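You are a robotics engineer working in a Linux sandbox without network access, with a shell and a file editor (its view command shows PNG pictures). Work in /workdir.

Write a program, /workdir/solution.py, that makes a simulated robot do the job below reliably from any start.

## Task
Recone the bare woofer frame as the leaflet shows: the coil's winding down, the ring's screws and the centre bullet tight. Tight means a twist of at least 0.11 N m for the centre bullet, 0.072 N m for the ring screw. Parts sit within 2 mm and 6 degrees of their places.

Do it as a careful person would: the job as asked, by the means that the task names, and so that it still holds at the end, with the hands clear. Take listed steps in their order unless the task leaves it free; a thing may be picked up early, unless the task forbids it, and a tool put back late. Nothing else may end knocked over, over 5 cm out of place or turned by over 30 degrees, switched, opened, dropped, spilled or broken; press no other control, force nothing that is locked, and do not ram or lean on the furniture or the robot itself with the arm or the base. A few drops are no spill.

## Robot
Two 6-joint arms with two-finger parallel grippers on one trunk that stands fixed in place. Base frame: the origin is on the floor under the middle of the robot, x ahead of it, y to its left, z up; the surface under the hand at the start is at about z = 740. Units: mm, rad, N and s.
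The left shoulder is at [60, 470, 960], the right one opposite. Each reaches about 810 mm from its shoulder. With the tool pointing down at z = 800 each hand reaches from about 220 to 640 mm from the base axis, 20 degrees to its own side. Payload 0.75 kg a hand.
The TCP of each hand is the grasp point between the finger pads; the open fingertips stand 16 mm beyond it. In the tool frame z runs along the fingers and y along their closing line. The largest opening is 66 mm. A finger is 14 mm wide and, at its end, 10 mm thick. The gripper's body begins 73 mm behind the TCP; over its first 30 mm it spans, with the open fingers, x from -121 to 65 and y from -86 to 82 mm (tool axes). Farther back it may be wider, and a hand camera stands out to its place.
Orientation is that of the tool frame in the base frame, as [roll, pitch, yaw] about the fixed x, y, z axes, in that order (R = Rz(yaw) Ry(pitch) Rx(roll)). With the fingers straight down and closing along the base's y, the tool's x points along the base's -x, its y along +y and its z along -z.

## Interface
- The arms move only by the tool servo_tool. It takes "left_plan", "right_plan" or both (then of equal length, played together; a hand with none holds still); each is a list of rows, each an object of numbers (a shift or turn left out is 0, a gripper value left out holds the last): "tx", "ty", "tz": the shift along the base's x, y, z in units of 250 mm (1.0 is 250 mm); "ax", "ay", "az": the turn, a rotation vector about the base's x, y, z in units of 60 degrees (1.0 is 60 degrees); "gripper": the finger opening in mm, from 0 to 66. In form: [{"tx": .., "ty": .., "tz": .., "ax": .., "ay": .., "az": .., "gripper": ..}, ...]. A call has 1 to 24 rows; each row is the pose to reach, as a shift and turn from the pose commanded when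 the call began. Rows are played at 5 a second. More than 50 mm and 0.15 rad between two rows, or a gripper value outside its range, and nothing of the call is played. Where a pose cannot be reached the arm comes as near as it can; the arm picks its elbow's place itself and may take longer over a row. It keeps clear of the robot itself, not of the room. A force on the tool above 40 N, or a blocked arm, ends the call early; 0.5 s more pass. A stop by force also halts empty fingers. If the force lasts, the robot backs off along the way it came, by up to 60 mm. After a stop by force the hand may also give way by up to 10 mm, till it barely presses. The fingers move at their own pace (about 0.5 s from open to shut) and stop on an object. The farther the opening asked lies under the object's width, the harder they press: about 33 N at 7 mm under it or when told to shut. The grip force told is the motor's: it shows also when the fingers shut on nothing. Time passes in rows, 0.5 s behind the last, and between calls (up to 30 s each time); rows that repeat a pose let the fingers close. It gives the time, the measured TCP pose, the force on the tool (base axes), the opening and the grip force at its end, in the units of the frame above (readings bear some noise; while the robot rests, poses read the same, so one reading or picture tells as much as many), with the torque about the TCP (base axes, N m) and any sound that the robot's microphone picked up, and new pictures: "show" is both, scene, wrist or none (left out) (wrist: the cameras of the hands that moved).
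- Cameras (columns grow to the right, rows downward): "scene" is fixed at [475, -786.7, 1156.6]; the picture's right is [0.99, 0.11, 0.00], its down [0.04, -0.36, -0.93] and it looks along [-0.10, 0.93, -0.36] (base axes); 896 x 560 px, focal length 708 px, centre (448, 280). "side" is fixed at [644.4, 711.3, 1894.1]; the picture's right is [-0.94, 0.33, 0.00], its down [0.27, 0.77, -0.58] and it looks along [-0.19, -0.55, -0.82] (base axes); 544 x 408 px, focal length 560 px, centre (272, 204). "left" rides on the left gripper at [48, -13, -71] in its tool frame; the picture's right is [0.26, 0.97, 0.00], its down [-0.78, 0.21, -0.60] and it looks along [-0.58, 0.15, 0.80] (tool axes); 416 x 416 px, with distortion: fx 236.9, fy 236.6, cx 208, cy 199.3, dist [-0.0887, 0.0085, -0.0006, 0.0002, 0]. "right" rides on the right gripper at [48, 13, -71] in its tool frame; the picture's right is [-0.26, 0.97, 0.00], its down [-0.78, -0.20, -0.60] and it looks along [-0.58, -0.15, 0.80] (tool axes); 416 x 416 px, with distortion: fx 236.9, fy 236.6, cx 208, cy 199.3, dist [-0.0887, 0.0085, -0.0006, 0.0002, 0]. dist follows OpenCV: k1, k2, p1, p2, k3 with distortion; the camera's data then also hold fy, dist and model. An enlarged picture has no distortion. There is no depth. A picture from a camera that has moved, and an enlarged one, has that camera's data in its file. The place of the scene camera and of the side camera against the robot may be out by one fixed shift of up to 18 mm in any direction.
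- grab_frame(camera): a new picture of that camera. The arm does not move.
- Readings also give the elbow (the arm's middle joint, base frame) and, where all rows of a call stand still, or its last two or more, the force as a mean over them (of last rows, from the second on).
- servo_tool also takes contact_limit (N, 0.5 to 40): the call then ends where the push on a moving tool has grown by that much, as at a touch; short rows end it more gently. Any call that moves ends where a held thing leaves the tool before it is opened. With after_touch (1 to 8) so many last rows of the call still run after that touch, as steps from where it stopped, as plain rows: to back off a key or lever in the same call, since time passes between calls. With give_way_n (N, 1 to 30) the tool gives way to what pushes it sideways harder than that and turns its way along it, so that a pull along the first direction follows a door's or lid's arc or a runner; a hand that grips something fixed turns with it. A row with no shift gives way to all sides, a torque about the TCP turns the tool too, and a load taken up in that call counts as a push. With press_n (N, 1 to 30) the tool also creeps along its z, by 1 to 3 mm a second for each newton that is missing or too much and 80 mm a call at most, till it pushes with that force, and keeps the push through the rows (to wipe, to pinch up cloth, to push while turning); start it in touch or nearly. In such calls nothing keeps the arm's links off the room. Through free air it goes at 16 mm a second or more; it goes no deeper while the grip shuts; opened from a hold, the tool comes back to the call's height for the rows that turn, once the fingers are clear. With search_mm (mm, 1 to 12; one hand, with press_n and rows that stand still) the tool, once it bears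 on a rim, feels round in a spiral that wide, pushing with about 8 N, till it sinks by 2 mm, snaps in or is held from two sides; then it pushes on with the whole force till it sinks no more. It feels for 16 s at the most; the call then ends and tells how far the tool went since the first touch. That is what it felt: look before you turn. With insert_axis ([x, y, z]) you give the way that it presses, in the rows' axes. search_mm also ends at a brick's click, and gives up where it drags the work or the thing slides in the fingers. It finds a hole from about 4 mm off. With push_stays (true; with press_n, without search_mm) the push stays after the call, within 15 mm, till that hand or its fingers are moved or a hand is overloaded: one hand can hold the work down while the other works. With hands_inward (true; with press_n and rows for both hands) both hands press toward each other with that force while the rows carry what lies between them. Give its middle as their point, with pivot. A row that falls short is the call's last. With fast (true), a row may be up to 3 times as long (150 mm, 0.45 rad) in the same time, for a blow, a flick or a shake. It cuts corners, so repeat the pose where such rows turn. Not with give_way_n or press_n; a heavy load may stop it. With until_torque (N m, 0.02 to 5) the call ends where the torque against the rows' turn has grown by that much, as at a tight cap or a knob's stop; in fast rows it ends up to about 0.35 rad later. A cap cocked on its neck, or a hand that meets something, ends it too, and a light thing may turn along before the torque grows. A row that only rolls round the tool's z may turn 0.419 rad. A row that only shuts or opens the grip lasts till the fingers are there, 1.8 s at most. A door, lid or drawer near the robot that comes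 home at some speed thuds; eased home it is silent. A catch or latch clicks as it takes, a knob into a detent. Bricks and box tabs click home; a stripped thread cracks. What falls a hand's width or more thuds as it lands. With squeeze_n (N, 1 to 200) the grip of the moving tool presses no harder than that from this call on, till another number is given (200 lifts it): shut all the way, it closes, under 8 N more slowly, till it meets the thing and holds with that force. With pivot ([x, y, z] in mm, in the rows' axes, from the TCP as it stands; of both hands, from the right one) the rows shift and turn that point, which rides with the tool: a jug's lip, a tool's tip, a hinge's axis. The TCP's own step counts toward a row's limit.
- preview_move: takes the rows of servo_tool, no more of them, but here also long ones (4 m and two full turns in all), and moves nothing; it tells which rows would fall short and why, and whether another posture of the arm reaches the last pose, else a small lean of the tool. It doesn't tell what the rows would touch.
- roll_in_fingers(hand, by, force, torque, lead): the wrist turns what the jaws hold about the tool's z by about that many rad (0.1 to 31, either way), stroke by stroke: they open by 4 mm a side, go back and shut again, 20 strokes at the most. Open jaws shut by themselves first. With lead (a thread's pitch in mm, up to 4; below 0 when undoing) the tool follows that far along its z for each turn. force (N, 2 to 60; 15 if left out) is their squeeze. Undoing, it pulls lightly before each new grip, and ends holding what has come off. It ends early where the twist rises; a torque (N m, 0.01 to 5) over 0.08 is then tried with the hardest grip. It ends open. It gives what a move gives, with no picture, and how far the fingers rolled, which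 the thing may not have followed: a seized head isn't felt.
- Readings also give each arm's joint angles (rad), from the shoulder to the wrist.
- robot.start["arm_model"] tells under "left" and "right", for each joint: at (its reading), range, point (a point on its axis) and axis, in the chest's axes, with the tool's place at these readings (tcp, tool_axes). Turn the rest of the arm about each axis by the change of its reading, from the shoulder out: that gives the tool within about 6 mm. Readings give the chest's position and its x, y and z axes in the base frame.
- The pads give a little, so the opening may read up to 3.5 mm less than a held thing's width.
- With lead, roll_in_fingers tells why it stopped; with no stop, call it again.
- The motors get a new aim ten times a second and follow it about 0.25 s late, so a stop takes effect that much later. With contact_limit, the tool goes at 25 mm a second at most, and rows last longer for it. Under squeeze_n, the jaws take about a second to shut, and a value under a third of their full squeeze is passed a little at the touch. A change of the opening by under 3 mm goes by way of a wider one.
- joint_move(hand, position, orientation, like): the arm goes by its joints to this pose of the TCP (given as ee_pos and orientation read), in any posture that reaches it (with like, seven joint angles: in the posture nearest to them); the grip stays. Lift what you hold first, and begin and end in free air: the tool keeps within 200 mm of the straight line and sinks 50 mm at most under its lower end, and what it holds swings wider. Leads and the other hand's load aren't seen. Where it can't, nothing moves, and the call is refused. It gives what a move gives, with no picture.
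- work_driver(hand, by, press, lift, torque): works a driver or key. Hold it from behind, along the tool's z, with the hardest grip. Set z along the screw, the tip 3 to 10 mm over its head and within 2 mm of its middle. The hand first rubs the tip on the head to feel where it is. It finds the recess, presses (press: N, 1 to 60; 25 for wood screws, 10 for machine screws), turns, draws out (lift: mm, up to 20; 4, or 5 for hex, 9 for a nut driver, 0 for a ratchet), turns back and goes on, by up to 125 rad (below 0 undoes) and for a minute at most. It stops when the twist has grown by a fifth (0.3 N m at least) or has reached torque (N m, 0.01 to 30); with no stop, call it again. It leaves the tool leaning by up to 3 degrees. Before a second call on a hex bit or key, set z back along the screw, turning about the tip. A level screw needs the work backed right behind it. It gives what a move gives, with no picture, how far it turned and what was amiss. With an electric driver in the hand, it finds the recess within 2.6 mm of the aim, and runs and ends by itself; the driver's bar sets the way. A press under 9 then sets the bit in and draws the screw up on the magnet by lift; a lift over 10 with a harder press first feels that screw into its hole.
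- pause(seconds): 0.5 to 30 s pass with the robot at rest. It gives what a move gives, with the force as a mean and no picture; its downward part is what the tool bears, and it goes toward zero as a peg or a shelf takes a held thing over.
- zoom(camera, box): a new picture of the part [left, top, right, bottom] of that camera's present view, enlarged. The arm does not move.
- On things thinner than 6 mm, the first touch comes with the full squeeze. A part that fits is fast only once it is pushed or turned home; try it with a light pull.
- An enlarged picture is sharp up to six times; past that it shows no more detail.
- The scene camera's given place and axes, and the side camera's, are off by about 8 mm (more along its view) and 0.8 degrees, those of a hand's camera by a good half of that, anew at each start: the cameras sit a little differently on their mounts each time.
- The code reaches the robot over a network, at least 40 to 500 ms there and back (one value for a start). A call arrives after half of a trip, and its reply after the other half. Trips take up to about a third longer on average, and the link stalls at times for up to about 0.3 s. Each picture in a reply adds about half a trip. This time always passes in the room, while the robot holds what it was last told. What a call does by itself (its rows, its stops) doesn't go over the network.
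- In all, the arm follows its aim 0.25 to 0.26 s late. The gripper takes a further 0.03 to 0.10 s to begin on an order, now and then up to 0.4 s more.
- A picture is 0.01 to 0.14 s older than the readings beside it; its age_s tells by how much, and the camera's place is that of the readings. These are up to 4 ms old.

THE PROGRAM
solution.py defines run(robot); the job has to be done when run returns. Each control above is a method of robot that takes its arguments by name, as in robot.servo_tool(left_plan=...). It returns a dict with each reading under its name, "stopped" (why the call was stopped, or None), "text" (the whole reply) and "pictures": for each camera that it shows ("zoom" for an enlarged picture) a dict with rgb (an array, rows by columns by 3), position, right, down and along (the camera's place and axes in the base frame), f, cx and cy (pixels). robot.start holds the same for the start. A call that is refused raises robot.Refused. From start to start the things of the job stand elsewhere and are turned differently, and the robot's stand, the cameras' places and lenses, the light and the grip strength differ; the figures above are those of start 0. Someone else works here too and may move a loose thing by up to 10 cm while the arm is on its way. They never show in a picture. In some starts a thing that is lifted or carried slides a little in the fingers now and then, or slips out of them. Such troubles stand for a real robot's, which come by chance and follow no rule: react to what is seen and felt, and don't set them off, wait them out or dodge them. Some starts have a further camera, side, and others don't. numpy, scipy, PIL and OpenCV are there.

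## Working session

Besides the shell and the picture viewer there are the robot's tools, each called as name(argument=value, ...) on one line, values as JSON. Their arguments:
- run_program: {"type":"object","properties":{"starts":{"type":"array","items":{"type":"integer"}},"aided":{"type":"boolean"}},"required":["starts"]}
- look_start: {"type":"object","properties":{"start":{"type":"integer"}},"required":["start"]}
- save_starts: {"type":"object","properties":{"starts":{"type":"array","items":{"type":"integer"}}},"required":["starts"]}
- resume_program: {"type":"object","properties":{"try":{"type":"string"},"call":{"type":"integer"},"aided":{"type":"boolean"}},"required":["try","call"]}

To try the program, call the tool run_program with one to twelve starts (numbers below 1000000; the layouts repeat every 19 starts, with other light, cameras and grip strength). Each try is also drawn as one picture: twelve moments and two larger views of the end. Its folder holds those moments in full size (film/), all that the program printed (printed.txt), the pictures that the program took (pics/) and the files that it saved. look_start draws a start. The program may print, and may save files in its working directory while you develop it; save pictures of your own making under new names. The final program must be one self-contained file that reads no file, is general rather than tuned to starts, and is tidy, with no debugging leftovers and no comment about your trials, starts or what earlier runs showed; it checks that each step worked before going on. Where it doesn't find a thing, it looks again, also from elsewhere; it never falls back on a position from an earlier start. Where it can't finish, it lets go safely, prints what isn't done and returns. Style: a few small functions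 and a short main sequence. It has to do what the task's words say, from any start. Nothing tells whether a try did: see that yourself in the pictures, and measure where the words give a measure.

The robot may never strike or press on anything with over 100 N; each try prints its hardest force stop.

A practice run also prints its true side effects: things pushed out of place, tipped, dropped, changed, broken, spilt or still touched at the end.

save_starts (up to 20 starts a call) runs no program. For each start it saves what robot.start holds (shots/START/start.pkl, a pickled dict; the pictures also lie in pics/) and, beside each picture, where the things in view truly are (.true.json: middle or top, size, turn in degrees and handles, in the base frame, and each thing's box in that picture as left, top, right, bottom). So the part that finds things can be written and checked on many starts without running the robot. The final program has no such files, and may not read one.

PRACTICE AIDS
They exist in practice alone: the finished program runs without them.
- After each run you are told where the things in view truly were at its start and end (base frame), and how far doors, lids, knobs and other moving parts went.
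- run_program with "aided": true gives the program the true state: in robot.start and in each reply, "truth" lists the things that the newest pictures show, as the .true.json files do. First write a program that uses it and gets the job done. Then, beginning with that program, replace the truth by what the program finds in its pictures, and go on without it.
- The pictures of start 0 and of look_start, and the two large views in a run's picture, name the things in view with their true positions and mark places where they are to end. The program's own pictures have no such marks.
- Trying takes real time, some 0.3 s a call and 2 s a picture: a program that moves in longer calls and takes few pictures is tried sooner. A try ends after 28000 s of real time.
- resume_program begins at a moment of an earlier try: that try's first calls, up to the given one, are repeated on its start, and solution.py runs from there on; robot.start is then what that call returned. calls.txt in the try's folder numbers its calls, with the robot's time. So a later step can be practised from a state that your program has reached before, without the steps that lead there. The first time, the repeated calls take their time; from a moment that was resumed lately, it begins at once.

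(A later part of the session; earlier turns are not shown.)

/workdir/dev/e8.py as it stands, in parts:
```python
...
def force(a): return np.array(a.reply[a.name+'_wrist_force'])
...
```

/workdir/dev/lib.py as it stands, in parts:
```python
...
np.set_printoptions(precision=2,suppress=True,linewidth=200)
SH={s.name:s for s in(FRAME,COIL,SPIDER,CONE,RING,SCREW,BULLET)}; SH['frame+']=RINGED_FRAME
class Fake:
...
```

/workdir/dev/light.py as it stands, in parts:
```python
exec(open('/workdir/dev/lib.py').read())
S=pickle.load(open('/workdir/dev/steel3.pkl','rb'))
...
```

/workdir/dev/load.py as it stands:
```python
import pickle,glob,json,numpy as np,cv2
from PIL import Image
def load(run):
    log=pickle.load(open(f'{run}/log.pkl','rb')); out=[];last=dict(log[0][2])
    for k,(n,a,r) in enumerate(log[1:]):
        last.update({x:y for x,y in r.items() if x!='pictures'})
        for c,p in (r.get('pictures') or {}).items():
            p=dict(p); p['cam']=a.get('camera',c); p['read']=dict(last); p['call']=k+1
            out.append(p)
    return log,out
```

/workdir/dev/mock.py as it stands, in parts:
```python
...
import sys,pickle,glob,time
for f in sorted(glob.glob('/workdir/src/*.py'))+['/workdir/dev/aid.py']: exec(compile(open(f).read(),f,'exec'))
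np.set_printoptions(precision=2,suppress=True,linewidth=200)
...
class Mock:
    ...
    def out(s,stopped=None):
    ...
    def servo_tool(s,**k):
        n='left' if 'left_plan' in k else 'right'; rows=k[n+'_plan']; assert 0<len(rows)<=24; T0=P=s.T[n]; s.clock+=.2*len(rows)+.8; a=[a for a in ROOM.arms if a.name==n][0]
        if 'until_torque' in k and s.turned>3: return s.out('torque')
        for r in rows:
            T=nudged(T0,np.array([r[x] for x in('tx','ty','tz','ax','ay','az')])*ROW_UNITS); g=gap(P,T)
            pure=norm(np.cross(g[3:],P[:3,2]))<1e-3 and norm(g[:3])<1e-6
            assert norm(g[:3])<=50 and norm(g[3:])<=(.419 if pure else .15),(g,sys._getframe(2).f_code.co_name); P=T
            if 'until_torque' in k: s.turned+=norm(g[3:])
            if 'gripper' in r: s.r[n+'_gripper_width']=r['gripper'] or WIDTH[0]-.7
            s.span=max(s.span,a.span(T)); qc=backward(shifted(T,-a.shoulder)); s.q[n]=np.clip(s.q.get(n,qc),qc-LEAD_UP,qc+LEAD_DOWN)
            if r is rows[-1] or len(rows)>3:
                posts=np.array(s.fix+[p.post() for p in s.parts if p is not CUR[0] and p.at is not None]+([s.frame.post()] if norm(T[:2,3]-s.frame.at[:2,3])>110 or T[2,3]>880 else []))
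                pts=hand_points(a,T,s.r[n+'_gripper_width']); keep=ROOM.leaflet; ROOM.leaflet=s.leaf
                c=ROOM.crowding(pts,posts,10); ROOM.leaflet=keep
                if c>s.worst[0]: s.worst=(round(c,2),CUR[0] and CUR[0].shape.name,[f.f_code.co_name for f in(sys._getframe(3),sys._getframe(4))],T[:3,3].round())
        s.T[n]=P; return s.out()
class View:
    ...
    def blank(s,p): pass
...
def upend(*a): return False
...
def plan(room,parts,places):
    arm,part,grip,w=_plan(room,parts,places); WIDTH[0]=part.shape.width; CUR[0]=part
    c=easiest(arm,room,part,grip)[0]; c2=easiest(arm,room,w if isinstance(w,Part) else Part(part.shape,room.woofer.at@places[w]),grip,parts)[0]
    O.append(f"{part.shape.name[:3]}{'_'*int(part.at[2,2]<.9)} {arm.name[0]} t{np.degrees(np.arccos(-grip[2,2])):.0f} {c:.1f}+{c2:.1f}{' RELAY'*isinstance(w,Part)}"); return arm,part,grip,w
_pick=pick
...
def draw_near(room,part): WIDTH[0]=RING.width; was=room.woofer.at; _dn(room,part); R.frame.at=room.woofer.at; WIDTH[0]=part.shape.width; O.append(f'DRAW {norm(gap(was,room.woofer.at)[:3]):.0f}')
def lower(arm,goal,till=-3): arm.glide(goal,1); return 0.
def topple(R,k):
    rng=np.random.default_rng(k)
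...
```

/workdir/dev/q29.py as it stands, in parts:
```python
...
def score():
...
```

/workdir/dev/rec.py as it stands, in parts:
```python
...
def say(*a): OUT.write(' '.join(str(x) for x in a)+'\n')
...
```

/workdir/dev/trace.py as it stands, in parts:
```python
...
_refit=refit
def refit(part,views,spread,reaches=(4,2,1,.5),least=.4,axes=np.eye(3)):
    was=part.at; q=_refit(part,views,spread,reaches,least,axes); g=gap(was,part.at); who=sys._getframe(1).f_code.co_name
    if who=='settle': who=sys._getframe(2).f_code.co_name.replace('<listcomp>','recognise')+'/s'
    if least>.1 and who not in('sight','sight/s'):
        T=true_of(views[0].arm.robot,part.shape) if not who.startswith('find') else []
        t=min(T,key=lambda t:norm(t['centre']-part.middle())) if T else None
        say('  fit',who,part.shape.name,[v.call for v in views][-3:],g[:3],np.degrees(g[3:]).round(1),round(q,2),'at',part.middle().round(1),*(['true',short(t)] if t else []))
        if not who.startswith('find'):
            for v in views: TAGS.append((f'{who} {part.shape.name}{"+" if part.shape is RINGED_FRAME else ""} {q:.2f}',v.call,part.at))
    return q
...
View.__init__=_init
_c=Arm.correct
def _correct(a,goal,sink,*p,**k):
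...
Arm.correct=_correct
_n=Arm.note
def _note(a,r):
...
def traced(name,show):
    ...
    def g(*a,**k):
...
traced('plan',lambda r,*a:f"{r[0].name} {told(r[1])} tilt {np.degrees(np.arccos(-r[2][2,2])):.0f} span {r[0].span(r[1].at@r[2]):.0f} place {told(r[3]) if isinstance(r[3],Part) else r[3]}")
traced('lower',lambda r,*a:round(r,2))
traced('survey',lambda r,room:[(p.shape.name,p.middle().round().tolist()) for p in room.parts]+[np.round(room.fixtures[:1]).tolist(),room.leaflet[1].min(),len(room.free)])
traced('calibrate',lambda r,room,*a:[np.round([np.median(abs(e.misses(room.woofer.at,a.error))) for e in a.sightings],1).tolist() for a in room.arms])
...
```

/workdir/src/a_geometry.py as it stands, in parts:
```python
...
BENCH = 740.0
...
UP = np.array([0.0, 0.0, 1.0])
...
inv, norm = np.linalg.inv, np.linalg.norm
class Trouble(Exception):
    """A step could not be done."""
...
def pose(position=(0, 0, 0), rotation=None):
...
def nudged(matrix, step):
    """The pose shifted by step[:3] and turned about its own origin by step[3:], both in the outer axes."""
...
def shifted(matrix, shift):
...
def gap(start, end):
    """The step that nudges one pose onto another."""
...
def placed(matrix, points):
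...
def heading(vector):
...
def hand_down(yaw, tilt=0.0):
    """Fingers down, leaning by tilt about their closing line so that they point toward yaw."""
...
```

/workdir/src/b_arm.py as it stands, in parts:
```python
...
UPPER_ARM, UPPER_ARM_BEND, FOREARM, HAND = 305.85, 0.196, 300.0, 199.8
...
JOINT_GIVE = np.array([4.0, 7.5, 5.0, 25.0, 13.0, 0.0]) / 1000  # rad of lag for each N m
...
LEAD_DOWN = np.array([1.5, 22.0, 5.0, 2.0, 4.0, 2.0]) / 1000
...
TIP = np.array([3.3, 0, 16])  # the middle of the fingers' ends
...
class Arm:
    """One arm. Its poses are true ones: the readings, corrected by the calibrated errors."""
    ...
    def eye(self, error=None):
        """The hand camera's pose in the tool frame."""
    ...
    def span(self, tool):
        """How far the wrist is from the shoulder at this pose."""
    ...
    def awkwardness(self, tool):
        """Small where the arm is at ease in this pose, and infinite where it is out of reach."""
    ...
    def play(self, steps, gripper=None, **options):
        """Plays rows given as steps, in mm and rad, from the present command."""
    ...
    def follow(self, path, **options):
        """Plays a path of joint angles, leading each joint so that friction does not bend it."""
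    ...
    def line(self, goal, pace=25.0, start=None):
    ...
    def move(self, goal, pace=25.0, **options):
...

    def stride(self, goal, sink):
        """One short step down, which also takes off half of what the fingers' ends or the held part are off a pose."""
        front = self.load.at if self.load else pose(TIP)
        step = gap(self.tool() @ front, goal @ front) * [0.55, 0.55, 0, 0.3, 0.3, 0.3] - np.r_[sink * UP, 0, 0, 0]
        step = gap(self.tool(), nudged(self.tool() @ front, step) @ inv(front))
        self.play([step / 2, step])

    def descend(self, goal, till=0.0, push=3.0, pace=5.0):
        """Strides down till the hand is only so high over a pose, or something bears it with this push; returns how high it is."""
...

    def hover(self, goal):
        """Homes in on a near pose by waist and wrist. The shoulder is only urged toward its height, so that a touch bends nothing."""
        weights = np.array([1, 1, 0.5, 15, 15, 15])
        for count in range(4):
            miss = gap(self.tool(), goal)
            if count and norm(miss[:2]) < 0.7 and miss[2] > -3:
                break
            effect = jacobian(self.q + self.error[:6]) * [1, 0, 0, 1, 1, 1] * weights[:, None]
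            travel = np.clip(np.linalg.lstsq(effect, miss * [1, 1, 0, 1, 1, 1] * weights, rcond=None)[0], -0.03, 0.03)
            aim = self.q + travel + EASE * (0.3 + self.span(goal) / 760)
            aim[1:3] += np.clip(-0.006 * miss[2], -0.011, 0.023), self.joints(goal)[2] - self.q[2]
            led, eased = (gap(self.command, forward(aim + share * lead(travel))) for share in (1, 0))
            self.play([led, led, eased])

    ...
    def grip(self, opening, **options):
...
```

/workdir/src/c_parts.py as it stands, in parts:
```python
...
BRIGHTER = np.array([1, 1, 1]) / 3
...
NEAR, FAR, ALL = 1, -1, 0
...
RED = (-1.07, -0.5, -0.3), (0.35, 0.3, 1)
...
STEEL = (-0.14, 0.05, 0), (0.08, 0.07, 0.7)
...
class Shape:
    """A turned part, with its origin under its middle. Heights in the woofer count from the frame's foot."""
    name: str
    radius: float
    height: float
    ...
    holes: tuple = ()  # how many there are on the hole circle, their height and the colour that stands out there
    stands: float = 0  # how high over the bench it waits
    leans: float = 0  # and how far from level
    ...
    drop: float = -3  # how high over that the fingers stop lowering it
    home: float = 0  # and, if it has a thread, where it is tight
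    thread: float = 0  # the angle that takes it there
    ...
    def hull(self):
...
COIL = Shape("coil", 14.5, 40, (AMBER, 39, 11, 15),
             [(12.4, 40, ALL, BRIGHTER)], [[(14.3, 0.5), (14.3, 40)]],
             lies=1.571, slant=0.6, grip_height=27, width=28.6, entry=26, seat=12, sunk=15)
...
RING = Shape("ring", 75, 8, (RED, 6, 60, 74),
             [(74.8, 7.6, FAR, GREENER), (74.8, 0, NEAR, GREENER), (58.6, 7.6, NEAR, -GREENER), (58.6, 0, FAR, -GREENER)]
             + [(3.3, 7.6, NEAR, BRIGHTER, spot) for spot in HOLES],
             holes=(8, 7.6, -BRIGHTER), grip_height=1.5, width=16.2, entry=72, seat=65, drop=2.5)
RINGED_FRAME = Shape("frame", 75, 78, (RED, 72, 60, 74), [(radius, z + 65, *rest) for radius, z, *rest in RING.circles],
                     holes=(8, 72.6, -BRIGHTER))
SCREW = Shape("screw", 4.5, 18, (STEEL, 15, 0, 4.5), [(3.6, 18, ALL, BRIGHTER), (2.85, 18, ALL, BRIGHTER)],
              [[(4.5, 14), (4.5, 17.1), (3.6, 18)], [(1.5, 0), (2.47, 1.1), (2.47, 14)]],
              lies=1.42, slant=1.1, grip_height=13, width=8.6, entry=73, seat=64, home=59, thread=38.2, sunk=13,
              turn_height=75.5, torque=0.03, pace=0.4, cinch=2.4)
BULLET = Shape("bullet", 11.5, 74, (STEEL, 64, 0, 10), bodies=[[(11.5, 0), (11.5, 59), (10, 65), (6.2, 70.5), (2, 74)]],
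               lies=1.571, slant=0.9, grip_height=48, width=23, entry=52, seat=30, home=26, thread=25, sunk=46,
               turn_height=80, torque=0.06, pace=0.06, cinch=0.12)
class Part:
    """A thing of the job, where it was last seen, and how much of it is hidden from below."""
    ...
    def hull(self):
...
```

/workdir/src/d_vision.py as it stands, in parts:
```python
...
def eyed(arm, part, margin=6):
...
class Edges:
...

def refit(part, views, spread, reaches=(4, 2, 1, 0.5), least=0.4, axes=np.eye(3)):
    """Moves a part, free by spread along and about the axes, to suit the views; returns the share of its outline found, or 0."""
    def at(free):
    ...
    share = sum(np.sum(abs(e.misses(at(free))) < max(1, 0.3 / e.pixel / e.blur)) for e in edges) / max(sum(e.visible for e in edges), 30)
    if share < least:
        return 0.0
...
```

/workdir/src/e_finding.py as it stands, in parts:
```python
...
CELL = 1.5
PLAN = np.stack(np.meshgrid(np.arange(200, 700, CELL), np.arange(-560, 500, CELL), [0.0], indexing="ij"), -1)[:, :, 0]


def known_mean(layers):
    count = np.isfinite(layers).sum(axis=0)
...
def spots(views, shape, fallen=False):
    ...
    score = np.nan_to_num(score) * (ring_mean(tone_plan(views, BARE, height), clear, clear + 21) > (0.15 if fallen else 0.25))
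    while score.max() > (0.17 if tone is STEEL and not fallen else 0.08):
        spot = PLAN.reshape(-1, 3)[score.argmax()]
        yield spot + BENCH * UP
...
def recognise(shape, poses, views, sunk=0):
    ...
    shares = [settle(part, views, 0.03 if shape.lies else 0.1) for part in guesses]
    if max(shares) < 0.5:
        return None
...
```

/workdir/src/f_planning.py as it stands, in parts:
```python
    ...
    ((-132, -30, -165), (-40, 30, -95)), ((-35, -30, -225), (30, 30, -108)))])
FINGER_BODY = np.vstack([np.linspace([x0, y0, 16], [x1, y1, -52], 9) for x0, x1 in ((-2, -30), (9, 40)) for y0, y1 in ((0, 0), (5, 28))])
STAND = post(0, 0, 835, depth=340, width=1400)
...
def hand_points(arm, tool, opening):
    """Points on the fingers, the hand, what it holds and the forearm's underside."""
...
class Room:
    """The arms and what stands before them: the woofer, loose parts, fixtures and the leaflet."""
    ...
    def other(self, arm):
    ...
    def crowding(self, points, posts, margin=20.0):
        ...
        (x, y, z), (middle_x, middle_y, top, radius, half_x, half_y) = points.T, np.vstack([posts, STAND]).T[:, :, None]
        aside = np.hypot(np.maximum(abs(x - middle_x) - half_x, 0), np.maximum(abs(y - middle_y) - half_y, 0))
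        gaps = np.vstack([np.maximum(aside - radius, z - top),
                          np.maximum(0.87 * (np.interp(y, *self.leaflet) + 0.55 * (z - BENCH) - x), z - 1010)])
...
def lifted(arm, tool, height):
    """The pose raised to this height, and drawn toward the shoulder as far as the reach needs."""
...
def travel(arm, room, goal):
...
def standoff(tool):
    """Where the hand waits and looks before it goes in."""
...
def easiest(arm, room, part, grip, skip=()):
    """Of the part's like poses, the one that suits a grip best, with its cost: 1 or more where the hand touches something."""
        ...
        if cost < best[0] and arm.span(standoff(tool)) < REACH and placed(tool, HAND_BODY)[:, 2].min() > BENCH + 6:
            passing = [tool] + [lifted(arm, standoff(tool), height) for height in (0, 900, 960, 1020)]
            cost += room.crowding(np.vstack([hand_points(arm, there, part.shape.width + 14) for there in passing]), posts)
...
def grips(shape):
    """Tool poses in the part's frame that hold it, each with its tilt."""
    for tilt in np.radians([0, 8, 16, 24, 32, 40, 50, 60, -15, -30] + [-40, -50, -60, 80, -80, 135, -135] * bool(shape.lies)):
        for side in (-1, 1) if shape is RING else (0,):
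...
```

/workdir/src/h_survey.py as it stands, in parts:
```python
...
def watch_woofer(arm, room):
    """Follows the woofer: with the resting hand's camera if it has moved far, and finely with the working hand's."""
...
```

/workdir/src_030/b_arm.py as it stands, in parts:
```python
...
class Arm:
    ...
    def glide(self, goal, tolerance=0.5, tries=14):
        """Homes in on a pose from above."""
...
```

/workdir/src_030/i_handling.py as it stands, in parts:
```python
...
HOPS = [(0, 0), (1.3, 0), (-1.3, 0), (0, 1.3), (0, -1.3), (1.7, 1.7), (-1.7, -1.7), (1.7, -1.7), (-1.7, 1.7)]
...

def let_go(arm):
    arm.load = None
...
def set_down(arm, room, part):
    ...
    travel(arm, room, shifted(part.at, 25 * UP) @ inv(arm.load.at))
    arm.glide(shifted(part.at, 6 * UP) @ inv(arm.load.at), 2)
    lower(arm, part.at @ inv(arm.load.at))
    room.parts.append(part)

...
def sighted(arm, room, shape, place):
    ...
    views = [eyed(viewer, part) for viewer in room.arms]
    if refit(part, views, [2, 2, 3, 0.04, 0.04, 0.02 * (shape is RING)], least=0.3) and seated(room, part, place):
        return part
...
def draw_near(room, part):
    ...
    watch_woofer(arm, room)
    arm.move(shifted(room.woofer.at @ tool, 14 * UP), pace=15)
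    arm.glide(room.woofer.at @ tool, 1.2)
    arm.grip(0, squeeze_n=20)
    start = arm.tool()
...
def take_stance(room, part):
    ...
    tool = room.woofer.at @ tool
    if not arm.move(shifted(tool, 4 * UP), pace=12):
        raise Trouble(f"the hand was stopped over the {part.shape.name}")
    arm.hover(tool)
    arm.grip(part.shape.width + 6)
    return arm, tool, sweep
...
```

View /workdir/v/a.png

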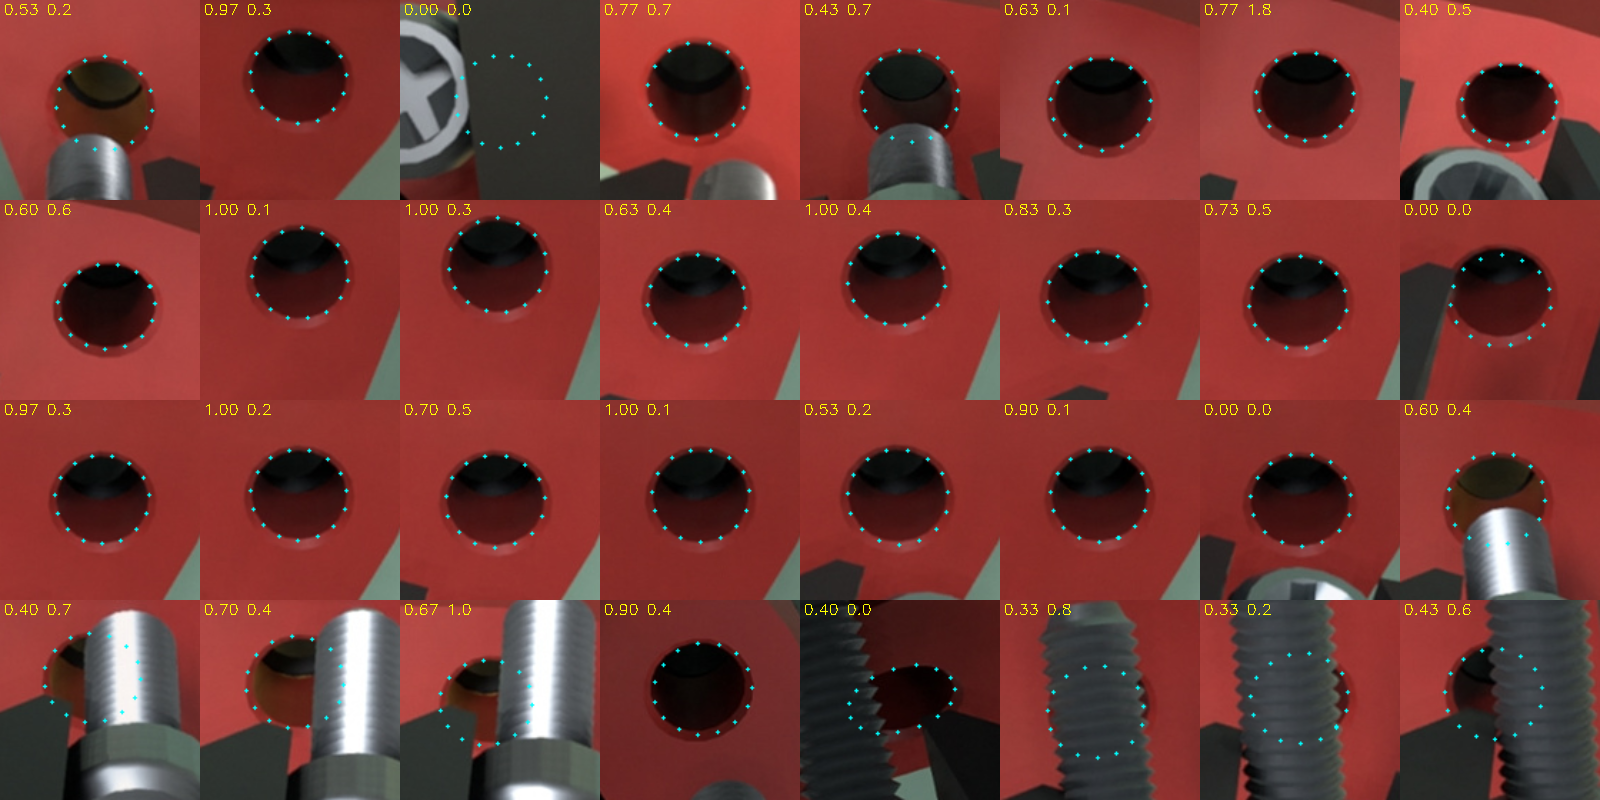

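```bash
cd /workdir && cat > dev/ed.py <<'E'
def sub(f,a,b,n=1):
    f=f if '/' in f else [x for x in __import__('glob').glob('/workdir/src/*.py') if x.split('/')[-1].startswith(f)][0]
    s=open(f).read(); assert s.count(a)>=1,(f,a); assert n==0 or s.count(a)==n,(f,a,s.count(a)); open(f,'w').write(s.replace(a,b))
def cut(f,start,end,new):
    f=f if '/' in f else [x for x in __import__('glob').glob('/workdir/src/*.py') if x.split('/')[-1].startswith(f)][0]
    s=open(f).read(); a=s.index(start); b=s.index(end,a) if end else len(s); open(f,'w').write(s[:a]+new+s[b:])
E
python3 - <<'E'
exec(open('/workdir/dev/ed.py').read())
sub('c',"    stands: float = 0  # how","    least: float = 0.4  # the share of its outline that must be found\n    stands: float = 0  # how")
sub('c',"    home: float = 0  # and, if it has a thread, where it is tight","    proud: float = 2.5  # how high over it they may be held up\n    push: float = 3  # how hard they then push\n    home: float = 0  # where it is tight, if it has a thread")
sub('c',"seat=65, drop=2.5)","seat=65, drop=2.5, proud=3.3)")
sub('c','''              lies=1.42, slant=1.1, grip_height=13, width=8.6, entry=73, seat=64, home=59, thread=38.2, sunk=13,
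              turn_height=75.5,''','''              least=0.6, lies=1.42, slant=1.1, grip_height=13, width=8.6, entry=73, seat=64, proud=4.5, push=0.5,
              home=59, thread=38.2, sunk=13, turn_height=75.5,''')
sub('c','''               lies=1.571, slant=0.9, grip_height=48''','''               least=0.3, lies=1.571, slant=0.9, grip_height=48''')
sub('c','''SCREW = Shape(''','''HOLE = Shape("hole", 3.2, 0, (RED, 0, 3, 6), [(3.15, 0, ALL, BRIGHTER)], least=0.55)
SCREW = Shape(''')
sub('d',"least=0.4, axes=np.eye(3)):","least=None, axes=np.eye(3)):")
sub('d',"    if share < least:","    if share < (least or part.shape.least):")
sub('e','''    while score.max() > (0.17 if tone is STEEL and not fallen else 0.08):
''','''    score *= (score > (0.17 if tone is STEEL and not fallen else 0.08)) * (0.4 + 0.6 * WORK_AREA)
    while score.max() > 0:
''')
sub('e','''[:, :, 0]

''','''[:, :, 0]
WORK_AREA = (abs(PLAN - [460, 0, 0]) < [195, 440, 1]).all(axis=2)

''')
sub('e',"if max(shares) < 0.5:","if max(shares) < max(shape.least, 0.45):")
sub('f',"[-40, -50, -60, 80, -80, 135, -135]","[-40, -50, -60, 80, -80, 100, -100, 120, -120]")
sub('f',"passing = [tool] + [lifted","passing = [tool, shifted(tool, 20 * UP)] + [lifted")
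cut('i','HOPS = ','def let_go','''HOPS = [(0, 0), (0, 0), (1.3, 0), (-1.3, 0), (0, 1.3), (0, -1.3)]


def gauge_grip(arm, *others):
    """Measures how the held part sits in the fingers, as before or slid down in them; returns whether it shows there."""
    shape, tool = arm.load.shape, arm.tool()
    guesses = [Part(shape, shifted(tool @ arm.load.at, -slid * UP), arm.load.sunk) for slid in (0, 3, 6, 9)]
    views = [eyed(viewer, guesses[1], 9) for viewer in (arm, *others)]
    spread = {RING: [2, 0.6, 1.5, 0.03, 0.06, 0.03], SCREW: [1.5, 0.6, 0.5, 0.02, 0.06, 0]}.get(shape, [2, 0.6, 1.5, 0.01, 0.06, 0])
    spread = np.multiply(spread, 1 if others or shape is not RING else [1, 1, 0, 0, 0, 1])
    shares = np.array([refit(guess, views, spread, axes=tool[:3, :3]) for guess in guesses])
    arm.load.at = inv(tool) @ guesses[np.argmax(shares - [0, 0.1, 0.1, 0.1])].at
    return shares.any()


def pick(arm, room, part, grip):
    shape, leans = part.shape, part.shape.leans / 5
    spread = np.array([3, 3, 60 * leans, leans, leans, 0.04])
    arm.grip(shape.width + 14)
    travel(arm, room, standoff(part.at @ grip))
    views = [eyed(arm, part, 10)]
    if not refit(part, views, spread, (6, 4, 2, 1, 0.5)) or shape is COIL and upend(part, views):
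        raise Trouble(f"the {shape.name} is not as it was")
    arm.move(shifted(part.at @ grip, 18 * UP), pace=15)
    if not refit(part, [eyed(arm, part)], spread / 2, least=0.8 * shape.least):
        raise Trouble(f"the {shape.name} is no longer under the hand")
    if arm.descend(part.at @ grip) > shape.height / 3:
        raise Trouble(f"the hand was held up over the {shape.name}")
    arm.grip(0, squeeze_n=20)
    arm.grip(0, squeeze_n=200 if shape in (RING, SCREW) else 20)
    if abs(arm.opening - shape.width + 1) > 3:
        raise Trouble(f"the fingers missed the {shape.name}")
    held = inv(arm.tool()) @ part.at
    arm.load = Part(shape, shifted(held, [0, -placed(held @ grip, TIP)[1], 0]))
    arm.move(shifted(arm.tool(), 30 * UP), pace=10)
    gauge_grip(arm)


def aim_screw(arm, room, place):
    """Checks that the held screw still hangs straight, and corrects the woofer's place by a close look at the hole."""
    if not gauge_grip(arm):
        raise Trouble("the screw has swung in the fingers")
    expected = room.woofer.at @ shifted(place, (SCREW.entry - SCREW.seat) * UP)
    hole = Part(HOLE, expected)
    view = eyed(arm, hole)
    view.blank(placed(arm.tool(), arm.load.hull()))
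    refit(hole, [view], [1, 1, 0.7, 0, 0, 0], (2, 1, 0.5))
    room.woofer.at = shifted(room.woofer.at, gap(expected, hole.at)[:3] * [1, 1, 0])


def insert(arm, room, place):
    """Sets the held part on its seat in the woofer, feeling round for the way in if it catches."""
    shape, woofer = arm.load.shape, room.woofer
    place = inv(woofer.at) @ easiest(arm, room, Part(shape, woofer.at @ place), inv(arm.load.at))[1]

    def over(height, hop=(0, 0)):
        return shifted(woofer.at @ place, [*hop, height - shape.seat]) @ inv(arm.load.at)

    for hop in HOPS:
        arm.load.sunk = 0
        travel(arm, room, lifted(arm, over(105), 0))
        watch_woofer(arm, room)
        gauge_grip(arm, *[room.other(arm)] * (shape is not SCREW))
        high = lifted(arm, over(105), 0)
        arm.follow(arm.line(high) + arm.line(over(shape.entry + 21, hop), 15, high))
        aim_screw(arm, room, place) if shape is SCREW else gauge_grip(arm)
        arm.descend(over(shape.entry + 1, hop), push=shape.push)
        if arm.descend(over(shape.seat, hop), shape.drop, shape.push, pace=3) < shape.proud:
            arm.load.sunk = shape.sunk
            if shape is not SCREW or gauge_grip(arm):
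                return
        arm.move(shifted(arm.tool(), (shape.entry - shape.seat + 6) * UP), pace=10)
    raise Trouble(f"the {shape.name} does not go down to its seat")


''')
sub('i','''    arm.glide(shifted(part.at, 6 * UP) @ inv(arm.load.at), 2)
    lower(arm, part.at @ inv(arm.load.at))
''','''    arm.descend(part.at @ inv(arm.load.at), -1, push=0.5, pace=4)
''')
sub('i','''0.02 * (shape is RING)], least=0.3) and seated''','''0.02 * (shape is RING)], least=0.8 * shape.least) and seated''')
sub('i','''    arm.move(shifted(room.woofer.at @ tool, 14 * UP), pace=15)
    arm.glide(room.woofer.at @ tool, 1.2)
''','''    arm.move(shifted(room.woofer.at @ tool, 18 * UP), pace=15)
    arm.descend(room.woofer.at @ tool)
''')
sub('i','''    if not arm.move(shifted(tool, 4 * UP), pace=12):
        raise Trouble(f"the hand was stopped over the {part.shape.name}")
    arm.hover(tool)
''','''    if not arm.move(shifted(tool, 18 * UP), pace=12) or arm.descend(tool, 0.5, push=0.5) > 4:
        raise Trouble(f"the hand was held up over the {part.shape.name}")
''')
t='/workdir/dev/trace.py'
cut(t,'_c=Arm.correct','_n=Arm.note','''_c=Arm.stride
def _stride(a,goal,sink):
    r=_c(a,goal,sink); f=a.load.at if a.load else pose(TIP); g=gap(goal@f,a.tool()@f); say('      c',len(a.robot.log)-1,round(sink,1),g[:3].round(1),round(np.degrees(norm(g[3:])),1),a.force.round(),round(a.lag[1]*1000)); return r
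Arm.stride=_stride
_d=Arm.descend
def _descend(a,*p,**k): r=_d(a,*p,**k); say('    descend',sys._getframe(1).f_code.co_name,round(r,2)); return r
Arm.descend=_descend
''')
sub(t,"traced('lower',lambda r,*a:round(r,2))\n","")
sub(t,"least=.4,axes","least=None,axes"); sub(t,"if least>.1 and","if (least or 1)>.1 and")
sub(t,"    if who=='settle':","    if who=='<listcomp>': who=sys._getframe(2).f_code.co_name\n    if who=='settle':")
sub('/workdir/dev/mock.py',"def lower(arm,goal,till=-3): arm.glide(goal,1); return 0.\n","")
sub('/workdir/dev/lib.py',"RING,SCREW,BULLET)}","RING,SCREW,BULLET,HOLE)}")
E
export OMP_NUM_THREADS=1 OPENBLAS_NUM_THREADS=1; (python3 dev/mock.py 0 1 2 3 > /tmp/m1.txt 2>&1 &) ; python3 dev/mock.py 12 13 15 11; sleep 20; cat /tmp/m1.txt
```

```text
12 coi r t32 0.0+0.0 | spi l t8 0.0+0.0 | con l t8 0.0+0.0 | rin r t0 0.0+0.0 | scr r t0 0.0+0.0 | scr r t16 0.1+0.0 | scr r t24 0.1+0.0 | scr r t30 0.1+0.0 | [r 3.6 t0 s444] | [r 3.6 t0 s508] | [l 3.6 t0 s523] | [l 3.6 t0 s562] | bul l t16 0.0+0.0 | [r 3.6 t0 s512] 
    sim 1508 calls 780 sights 26 span 583 worst (np.float64(0.1), 'bullet', ['insert', 'carry'], array([330., -41., 882.])) cpu 75
13 coi l t8 0.0+0.0 | spi l t8 0.0+0.0 | con l t8 0.0+0.0 | rin r t0 0.0+0.0 | scr r t0 0.0+0.0 | scr r t0 0.1+0.0 | scr l t32 0.0+0.0 | scr r t40 0.3+0.0 | [r 3.6 t0 s494] | [l 3.6 t0 s527] | [r 3.6 t0 s548] | DRAW 20 | [l 3.6 t0 s568] | bul l t50 0.0+0.1 | [r 3.6 t0 s565] 
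    sim 1582 calls 814 sights 26 span 582 worst (0, '') cpu 84
15 coi l t0 0.0+0.0 | spi l t0 0.0+0.0 | con l t0 0.0+0.0 | rin r t24 0.0+0.0 | scr l t0 0.1+0.0 | scr l t8 0.1+0.0 | scr l t24 0.0+0.0 | scr r t30 0.0+0.0 | [l 3.6 t0 s390] | [l 3.6 t0 s447] | [l 3.6 t0 s474] | [l 3.6 t0 s522] | bul l t0 0.0+0.0 | [l 3.6 t0 s456] 
    sim 1466 calls 750 sights 26 span 580 worst (np.float64(0.04), 'bullet', ['insert', 'carry'], array([357., 130., 883.])) cpu 82
11 coi l t0 0.0+0.0 | spi l t0 0.0+0.0 | con l t0 0.0+0.0 | rin r t0 0.0+0.0 | scr r t0 0.0+0.0 | scr l t0 0.0+0.0 | scr r t32 0.0+0.0 | scr l t0 1.4+0.0 | [l 3.6 t0 s443] | [l 3.6 t0 s500] | [l 3.6 t0 s525] | [l 3.6 t0 s575] | bul l t8 0.0+0.0 | [l 3.6 t0 s509] 
    sim 1502 calls 779 sights 26 span 587 worst (np.float64(0.06), 'bullet', ['insert', 'carry'], array([343.,  54., 883.])) cpu 83
0 coi l t8 0.0+0.0 | spi l t8 0.0+0.0 | con l t8 0.0+0.0 | rin r t0 0.0+0.0 | scr l t16 0.0+0.0 | scr r t0 0.2+0.0 | scr r t30 0.0+0.0 | scr r t32 0.1+0.0 | [r 3.6 t0 s465] | [l 3.6 t0 s530] | [r 3.6 t0 s532] | [l 3.6 t0 s572] | bul r t50 1.5+0.1 | [r 3.6 t0 s533] 
    sim 1562 calls 799 sights 26 span 585 worst (np.float64(1.02), 'bullet', ['descend', 'pick'], array([ 599., -178.,  798.])) cpu 85
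1 coi l t0 0.0+0.0 | spi l t0 0.0+0.0 | con l t0 0.0+0.0 | rin r t0 0.0+0.1 | scr l t0 0.0+0.0 | scr r t8 0.0+0.0 | scr l t8 0.0+0.0 | scr l t24 0.0+0.0 | [l 3.6 t0 s429] | [l 3.6 t0 s495] | [l 3.6 t0 s506] | [l 3.6 t0 s563] | bul r t30 0.1+0.0 | [l 3.6 t0 s497] 
    sim 1518 calls 780 sights 26 span 581 worst (np.float64(1.0), 'bullet', ['move', 'pick'], array([495., -87., 808.])) cpu 80
2 coi l t0 0.1+0.0 | spi l t0 0.0+0.0 | con l t0 0.0+0.0 | rin r t15 0.0+0.2 | scr l t0 0.0+0.0 | scr l t8 0.0+0.0 | scr r t16 0.0+0.0 | scr l t16 0.2+0.0 | [l 3.6 t0 s412] | [l 3.6 t0 s475] | [l 3.6 t0 s491] | [l 3.6 t0 s545] | bul l t0 0.0+0.0 | [l 3.6 t0 s479] 
    sim 1492 calls 766 sights 26 span 582 worst (np.float64(0.05), 'bullet', ['insert', 'carry'], array([372., 112., 882.])) cpu 86
3 coi l t16 0.0+0.0 | spi l t16 0.0+0.0 | con l t16 0.0+0.0 | rin r t0 0.0+0.0 | scr l t0 0.0+0.0 | scr r t0 0.0+0.0 | scr l t8 0.0+0.0 | scr l t24 0.0+0.0 | [r 3.6 t0 s488] | [l 3.6 t0 s545] | [r 3.6 t0 s559] | DRAW 23 | [l 3.6 t0 s568] | bul l t32 0.0+0.0 | [r 3.6 t0 s561] 
    sim 1582 calls 818 sights 26 span 581 worst (np.float64(0.09), 'bullet', ['insert', 'carry'], array([377., -10., 881.])) cpu 77
```

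```bash
cd /workdir && cat > dev/q62.py <<'E'
import sys; sys.argv=sys.argv[:1]
exec(open('/workdir/dev/mock.py').read())
R=Mock(0); room=Room(R); room.woofer,room.parts,room.fixtures,room.leaflet=R.frame,[],R.fix,R.leaf; b=[p for p in R.parts if p.shape is BULLET][0]; arm=room.arms[1]
def clear(P):
    x,y,z=P.T; out=[]
    for mx,my,top,r,hx,hy in R.fix: out.append(np.maximum(np.hypot(np.maximum(abs(x-mx)-hx,0),np.maximum(abs(y-my)-hy,0))-r+np.minimum(0,np.maximum(abs(x-mx)-hx,abs(y-my)-hy))*(hx>30),z-top).min())
    return np.array(out+[(0.87*(np.interp(y,*R.leaf)+.55*(z-BENCH)-x)).min()])
FINGER_BODY=np.vstack([np.linspace([x0,y0,16],[x1,y1,-52],30) for x0,x1 in((-2,-23),(9,23)) for y0,y1 in((0,0),(3,34))])
O=[]
for gh,op in((48,37),(48,31),(54,37),(54,31)):
  O=[]
  for t in np.radians([0,8,16,24,32,40,50,-15,-30,-40,-50]):
    for yaw in np.radians(np.arange(0,360,5)):
        Rm=hand_down(yaw,t); T=pose(b.at[:3,3]+gh*UP-Rm@TIP,Rm); a=arm.awkwardness(T)
        if a<np.inf:
            c=np.min([clear(hand_points(arm,X,op)) for X in(T,shifted(T,18*UP),standoff(T))],0); O.append((round(c.min(),1),round(np.degrees(t)),round(np.degrees(yaw)),round(a,2),round(arm.span(T)),round(arm.span(standoff(T))),c.round()))
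  print(gh,op,*sorted(O,key=lambda o:-o[0])[:5],sep='\n  ')
E
export OMP_NUM_THREADS=1 OPENBLAS_NUM_THREADS=1; python3 dev/q62.py
```

```text
48
  37
  (np.float64(-3.3), -40, 140, np.float64(0.2), 577, 574, array([ -3.,   2.,  20.,  88., 266.]))
  (np.float64(-4.0), 40, 315, np.float64(0.44), 589, 590, array([ -3.,  -4.,  22.,  85., 266.]))
  (np.float64(-4.0), -40, 135, np.float64(0.43), 589, 589, array([ -4.,   8.,  22.,  96., 265.]))
  (np.float64(-4.2), 50, 320, np.float64(0.18), 574, 570, array([ -4.,   6.,  21.,  92., 267.]))
  (np.float64(-4.5), 50, 315, np.float64(0.43), 589, 588, array([ -5.,  12.,  28., 100., 266.]))
48
  31
  (np.float64(-2.0), -40, 140, np.float64(0.2), 577, 574, array([ -2.,   2.,  20.,  88., 268.]))
  (np.float64(-2.4), 50, 320, np.float64(0.18), 574, 570, array([ -2.,   6.,  21.,  92., 269.]))
  (np.float64(-2.5), -40, 135, np.float64(0.43), 589, 589, array([ -2.,   8.,  22.,  96., 267.]))
  (np.float64(-2.7), 50, 325, np.float64(0.07), 560, 553, array([ -3.,   1.,  15.,  84., 270.]))
  (np.float64(-3.0), -40, 145, np.float64(0.08), 565, 559, array([ -3.,  -3.,  12.,  81., 269.]))
54
  37
  (np.float64(-1.9), -40, 135, np.float64(0.43), 589, 590, array([ -2.,   8.,  28.,  96., 268.]))
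  (np.float64(-2.3), 50, 315, np.float64(0.42), 588, 588, array([ -2.,  12.,  30., 100., 269.]))
  (np.float64(-2.6), -50, 135, np.float64(0.42), 588, 588, array([ -3.,  23.,  30., 109., 269.]))
  (np.float64(-3.3), -40, 140, np.float64(0.2), 577, 575, array([ -3.,   2.,  20.,  88., 269.]))
  (np.float64(-3.4), -50, 140, np.float64(0.17), 574, 570, array([ -3.,  16.,  21., 101., 270.]))
54
  31
  (np.float64(-0.4), -40, 135, np.float64(0.43), 589, 590, array([ -0.,   8.,  28.,  96., 270.]))
  (np.float64(-0.6), 50, 315, np.float64(0.42), 588, 588, array([ -1.,  12.,  30., 100., 271.]))
  (np.float64(-1.0), -40, 140, np.float64(0.2), 577, 575, array([ -1.,   2.,  20.,  88., 271.]))
  (np.float64(-1.1), -50, 140, np.float64(0.17), 574, 570, array([ -1.,  16.,  21., 101., 272.]))
  (np.float64(-1.2), 50, 320, np.float64(0.18), 574, 571, array([ -1.,   6.,  21.,  92., 272.]))
```

```bash
cd /workdir && python3 - <<'E'
exec(open('/workdir/dev/ed.py').read())
cut('b','    def stride(self','    def hover(self','''    def stride(self, goal, way, length):
        """One short step along a way. It also takes off half of what the fingers' ends, or the held part, are off the line to a pose."""
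        front = self.load.at if self.load else pose(TIP)
        miss = gap(self.tool() @ front, goal @ front)
        step = np.r_[0.55 * (miss[:3] - miss[:3] @ way * way) + length * way, 0.3 * miss[3:]]
        step = gap(self.tool(), nudged(self.tool() @ front, step) @ inv(front))
        self.play([step / 2, step])

    def approach(self, goal, way=-UP, till=0.0, push=3.0, pace=5.0):
        """Strides on till the hand is only so far short of a pose, or something bears it with this push; returns how far it is."""
        friction = 1000 * LEAD_DOWN[1] / JOINT_GIVE[1] / norm(placed(goal, [0, 0, -HAND])[:2] - self.shoulder[:2])
        short = [gap(self.tool(), goal)[:3] @ way]
        while short[-1] > till + 0.7 and len(short) < 30:
            self.stride(goal, way, (short[-1] - till) / np.ceil((short[-1] - till) / pace))
            short.append(gap(self.tool(), goal)[:3] @ way)
            patience = 3 if self.force[2] > friction + push else 8
            if self.reply["stopped"] or len(short) >= patience and short[-patience] - short[-1] < 1.5:
                break
        return short[-1]

''')
sub('i','''    arm.move(shifted(part.at @ grip, 18 * UP), pace=15)
''','''    arm.move(part.at @ grip @ pose([0, 0, -19]), pace=15)
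''')
sub('i',"if arm.descend(part.at @ grip) > shape.height / 3:","if arm.approach(part.at @ grip, (part.at @ grip)[:3, 2]) > max(shape.radius, 4) / 2 + 1:")
sub('i',"arm.descend(over(shape.seat, hop), shape.drop, shape.push, pace=3)","arm.descend(over(shape.seat, hop), till=shape.drop, push=shape.push, pace=3)")
sub('i',"inv(arm.load.at), -1, push","inv(arm.load.at), till=-1, push"); sub('i',"arm.descend(tool, 0.5, push","arm.descend(tool, till=0.5, push")
sub('i',"arm.descend(","arm.approach(",0)
sub('i',"> max(shape.radius, 4) / 2 + 1:","> min(shape.height / 4 + 1.5, 8):")
sub('f',"passing = [tool, shifted(tool, 20 * UP)] + [lifted","passing = [tool] + [lifted")
sub('f','''        aside = np.hypot(np.maximum(abs(x - middle_x) - half_x, 0), np.maximum(abs(y - middle_y) - half_y, 0))
''','''        beyond = np.array([abs(x - middle_x) - half_x, abs(y - middle_y) - half_y])
        aside = np.hypot(*np.maximum(beyond, 0)) + np.minimum(beyond.max(axis=0), 0)
''')
sub('f',"for x0, x1 in ((-2, -30), (9, 40)) for y0, y1 in ((0, 0), (5, 28))","for x0, x1 in ((-2, -25), (9, 30)) for y0, y1 in ((0, 0), (4, 32))")
t='/workdir/dev/trace.py'
sub(t,"def _stride(a,goal,sink):\n    r=_c(a,goal,sink)","def _stride(a,goal,way,sink):\n    r=_c(a,goal,way,sink)"); sub(t,"descend","approach",0)
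sub('/workdir/dev/mock.py',"t{np.degrees(np.arccos(-grip[2,2])):.0f} {c","t{np.degrees(np.arccos(-grip[2,2])):.0f}{'y%.0f'%np.degrees(heading((part.at@grip)[:3,2]))*int(c>1)} {c")
sub('/workdir/dev/mock.py',"s.worst=(round(c,2)","s.worst=(float(round(c,2))")
E
export OMP_NUM_THREADS=1 OPENBLAS_NUM_THREADS=1; (python3 dev/mock.py 0 11 > /tmp/m1.txt 2>&1; python3 dev/mock.py screw 0 1 2 3 >> /tmp/m1.txt 2>&1 ) & python3 dev/mock.py screw 4 5 6 7 8 | cut -c1-330; wait; cat /tmp/m1.txt | cut -c1-330; sed -n 1,400p runs/030_start49/out.txt | grep -n "!!" | head
```

```text
0 coi l t8 0.0+0.0 | spi l t8 0.0+0.0 | con l t8 0.0+0.0 | rin r t0 0.0+0.0 | scr r t0 0.1+0.0 | scr l t16 0.0+0.0 | scr r t30 0.0+0.0 | scr r t32 0.1+0.0 | [r 3.6 t0 s465] | [l 3.6 t0 s530] | [r 3.6 t0 s532] | [l 3.6 t0 s572] | bul r t50y-42 2.1+0.1 | [r 3.6 t0 s533] 
    sim 1550 calls 794 sights 26 span 585 worst (2.79, 'bullet', ['approach', 'pick'], array([ 599., -178.,  798.])) cpu 63
11 coi l t0 0.0+0.0 | spi l t0 0.0+0.0 | con l t0 0.0+0.0 | rin r t0 0.0+0.0 | scr r t0 0.0+0.0 | scr l t0 0.0+0.0 | scr r t32 0.0+0.0 | scr l t0 0.8+0.0 | [l 3.6 t0 s443] | [l 3.6 t0 s500] | [l 3.6 t0 s525] | [l 3.6 t0 s575] | bul l t8 0.0+0.0 | [l 3.6 t0 s509] 
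    sim 1497 calls 777 sights 26 span 587 worst (0.06, 'bullet', ['insert', 'carry'], array([342.,  55., 882.])) cpu 60
0 coi l t8 0.0+0.0 | spi l t8 0.0+0.0 | con l t8 0.0+0.0 | rin r t0 0.0+0.0 | scr r t0 0.1+0.0 | scr l t16 0.0+0.0 | scr r t32 0.1+0.0 | scr_ r t60 0.3+0.1 | [r 3.6 t0 s465] | [l 3.6 t0 s530] | [r 3.6 t0 s532] | [l 3.6 t0 s572] | bul r t50y-42 2.1+0.1 | [r 3.6 t0 s533] 
    sim 1634 calls 821 sights 26 span 585 worst (2.79, 'bullet', ['approach', 'pick'], array([ 599., -178.,  798.])) cpu 70
1 coi l t0 0.0+0.0 | spi l t0 0.0+0.0 | con l t0 0.0+0.0 | rin r t0 0.0+0.1 | scr l t0 0.0+0.0 | scr l t8 0.0+0.0 | scr l t24 0.0+0.0 | scr_ r t30 0.3+0.0 | [l 3.6 t0 s429] | [l 3.6 t0 s495] | [l 3.6 t0 s506] | [l 3.6 t0 s563] | bul r t30 0.1+0.0 | [l 3.6 t0 s497] 
    sim 1594 calls 803 sights 26 span 583 worst (1.4, 'bullet', ['move', 'pick'], array([496., -86., 810.])) cpu 58
2 coi l t0 0.1+0.0 | spi l t0 0.0+0.0 | con l t0 0.0+0.0 | rin r t15 0.0+0.2 | scr l t0 0.0+0.0 | scr l t8 0.0+0.0 | scr l t16 0.2+0.0 | scr_ l t40y-90 2.3+0.0 | [l 3.6 t0 s412] | [l 3.6 t0 s475] | [l 3.6 t0 s491] | [l 3.6 t0 s545] | bul l t0 0.0+0.0 | [l 3.6 t0 s479] 
    sim 1555 calls 785 sights 26 span 583 worst (1.03, 'screw', ['pick', 'pick'], array([480., -56., 755.])) cpu 63
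Traceback (most recent call last):
  File "/workdir/dev/mock.py", line 85, in <module>
    R=Mock(k%19); O=[]; SIGHTS.clear(); t0=time.time(); CUR[0]=None; topple(R,k); run(R)
                                                                                  ~~~^^^
  File "/workdir/src/z_main.py", line 54, in run
    mount(room, left[0])
    ~~~~~^^^^^^^^^^^^^^^
  File "/workdir/src/z_main.py", line 43, in mount
    persist(room, fill, shape, list(places), tries=5 + len(places))
    ~~~~~~~^^^^^^^^^^^^^^^^^^^^^^^^^^^^^^^^^^^^^^^^^^^^^^^^^^^^^^^^
  File "/workdir/src/z_main.py", line 10, in persist
    return step(room, *arguments)
  File "/workdir/src/z_main.py", line 37, in fill
    carry(room, room.loose(shape), places)
    ~~~~~^^^^^^^^^^^^^^^^^^^^^^^^^^^^^^^^^
  File "/workdir/src/i_handling.py", line 112, in carry
    arm, part, grip, goal = plan(room, parts, places)
                            ~~~~^^^^^^^^^^^^^^^^^^^^^
  File "/workdir/dev/mock.py", line 66, in plan
    arm,part,grip,w=_plan(room,parts,places); WIDTH[0]=part.shape.width; CUR[0]=part
                    ~~~~~^^^^^^^^^^^^^^^^^^^
  File "/workdir/src/f_planning.py", line 173, in plan
    stop, way = np.unravel_index(totals.argmin(), totals.shape)
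                                 ~~~~~~~~~~~~~^^
ValueError: attempt to get argmin of an empty sequence
247:    !! 409 ['stopped in row 6 (left hand): the held thing left the tool; the commanded pose is now the measured one']Traceback (most recent call last):
  File "/workdir/dev/mock.py", line 85, in <module>
    R=Mock(k%19); O=[]; SIGHTS.clear(); t0=time.time(); CUR[0]=None; topple(R,k); run(R)
                                                                                  ~~~^^^
  File "/workdir/src/z_main.py", line 54, in run
    mount(room, left[0])
    ~~~~~^^^^^^^^^^^^^^^
  File "/workdir/src/z_main.py", line 43, in mount
    persist(room, fill, shape, list(places), tries=5 + len(places))
    ~~~~~~~^^^^^^^^^^^^^^^^^^^^^^^^^^^^^^^^^^^^^^^^^^^^^^^^^^^^^^^^
  File "/workdir/src/z_main.py", line 10, in persist
    return step(room, *arguments)
  File "/workdir/src/z_main.py", line 37, in fill
    carry(room, room.loose(shape), places)
    ~~~~~^^^^^^^^^^^^^^^^^^^^^^^^^^^^^^^^^
  File "/workdir/src/i_handling.py", line 112, in carry
    arm, part, grip, goal = plan(room, parts, places)
                            ~~~~^^^^^^^^^^^^^^^^^^^^^
  File "/workdir/dev/mock.py", line 66, in plan
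    arm,part,grip,w=_plan(room,parts,places); WIDTH[0]=part.shape.width; CUR[0]=part
                    ~~~~~^^^^^^^^^^^^^^^^^^^
  File "/workdir/src/f_planning.py", line 173, in plan
    stop, way = np.unravel_index(totals.argmin(), totals.shape)
                                 ~~~~~~~~~~~~~^^
ValueError: attempt to get argmin of an empty sequence
```

```bash
cd /workdir && grep -n "!!\|TROUBLE\|< plan" runs/030_start49/out.txt | tail -32 | cut -c1-210; python3 - <<'E'
import pickle
L=pickle.load(open('/workdir/dev/layouts.pkl','rb'))
print([(t['name'],t['centre']) for t in L[11] if 'screw' in t['name'] or 'frame' in t['name']])
E
```

```text
18:< plan left coil [416.7 179.8 760. ] t0 tilt 0 span 465 place 0
94:< plan left spider [279.8 273.  754. ] t0 tilt 8 span 317 place 0
137:< plan left cone [430.6 289.6 755.2] t4 tilt 0 span 409 place 0
182:< plan right ring [ 318.9 -138.8  744. ] t0 tilt 0 span 409 place 0
186:< TROUBLE pick the ring is no longer under the hand
192:< plan right ring [ 369.4 -159.6  744.3] t0 tilt 0 span 459 place 0
236:< plan left ring [344.9  60.1 816.6] t0 tilt 0 span 546 place 0
247:    !! 409 ['stopped in row 6 (left hand): the held thing left the tool; the commanded pose is now the measured one']
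248:< TROUBLE pick the ring slipped out of the fingers
263:< plan left ring [349.1  55.7 816.5] t0 tilt 0 span 499 place 0
342:< plan left ring [342.9  49.9 816.4] t0 tilt 0 span 483 place 0
389:< plan left ring [345.   49.5 816.6] t0 tilt 0 span 484 place 0
428:< plan left screw [485. 193. 749.] t0 tilt 0 span 512 place 2
623:< TROUBLE insert the screw does not go down to its seat
638:< plan left screw [486.3 193.4 749. ] t0 tilt 0 span 512 place 2
641:< TROUBLE pick the screw is not as it was
650:< plan right screw [ 299. -242.  749.] t0 tilt 8 span 354 place 3
692:< plan right screw [537.5  -5.  749. ] t0 tilt 32 span 557 place 1
868:< plan left screw [384.8  96.2 810.1] t0 tilt 0 span 503 place 2
941:< plan left screw [293.5 103.6 809.7] t2 tilt 0 span 447 place 1
1132:< TROUBLE insert the screw does not go down to its seat
1177:< plan left screw [444.5  65.5 749. ] t0 tilt 8 span 537 place 0
1183:    !! 1757 ['stopped in row 2 (left hand): the force on the tool passed its limit at 40 N (the readings are from after the stop); the commanded pose is now the mea']
1188:    !! 1761 ['stopped in row 2 (left hand): the force on the tool passed its limit at 40 N (the readings are from after the stop); the commanded pose is now the mea']
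1193:    !! 1765 ['stopped in row 2 (left hand): the force on the tool passed its limit at 40 N (the readings are from after the stop); the commanded pose is now the mea']
1200:< TROUBLE pick the fingers missed the screw
[('bare woofer frame', [343.0, 54.0, 776.0]), ('ring screw', [300.0, -242.0, 749.0]), ('ring screw', [446.0, 66.0, 749.0]), ('ring screw', [487.0, 193.0, 749.0]), ('ring screw', [538.0, -5.0, 749.0]), ('electric cross screwdriver', [499.0, -198.0, 899.0]), ('cross screwdriver', [500.0, -284.0, 841.0]), ('electric cross screwdriver shaft', [500.0, -198.0, 795.0])]
```

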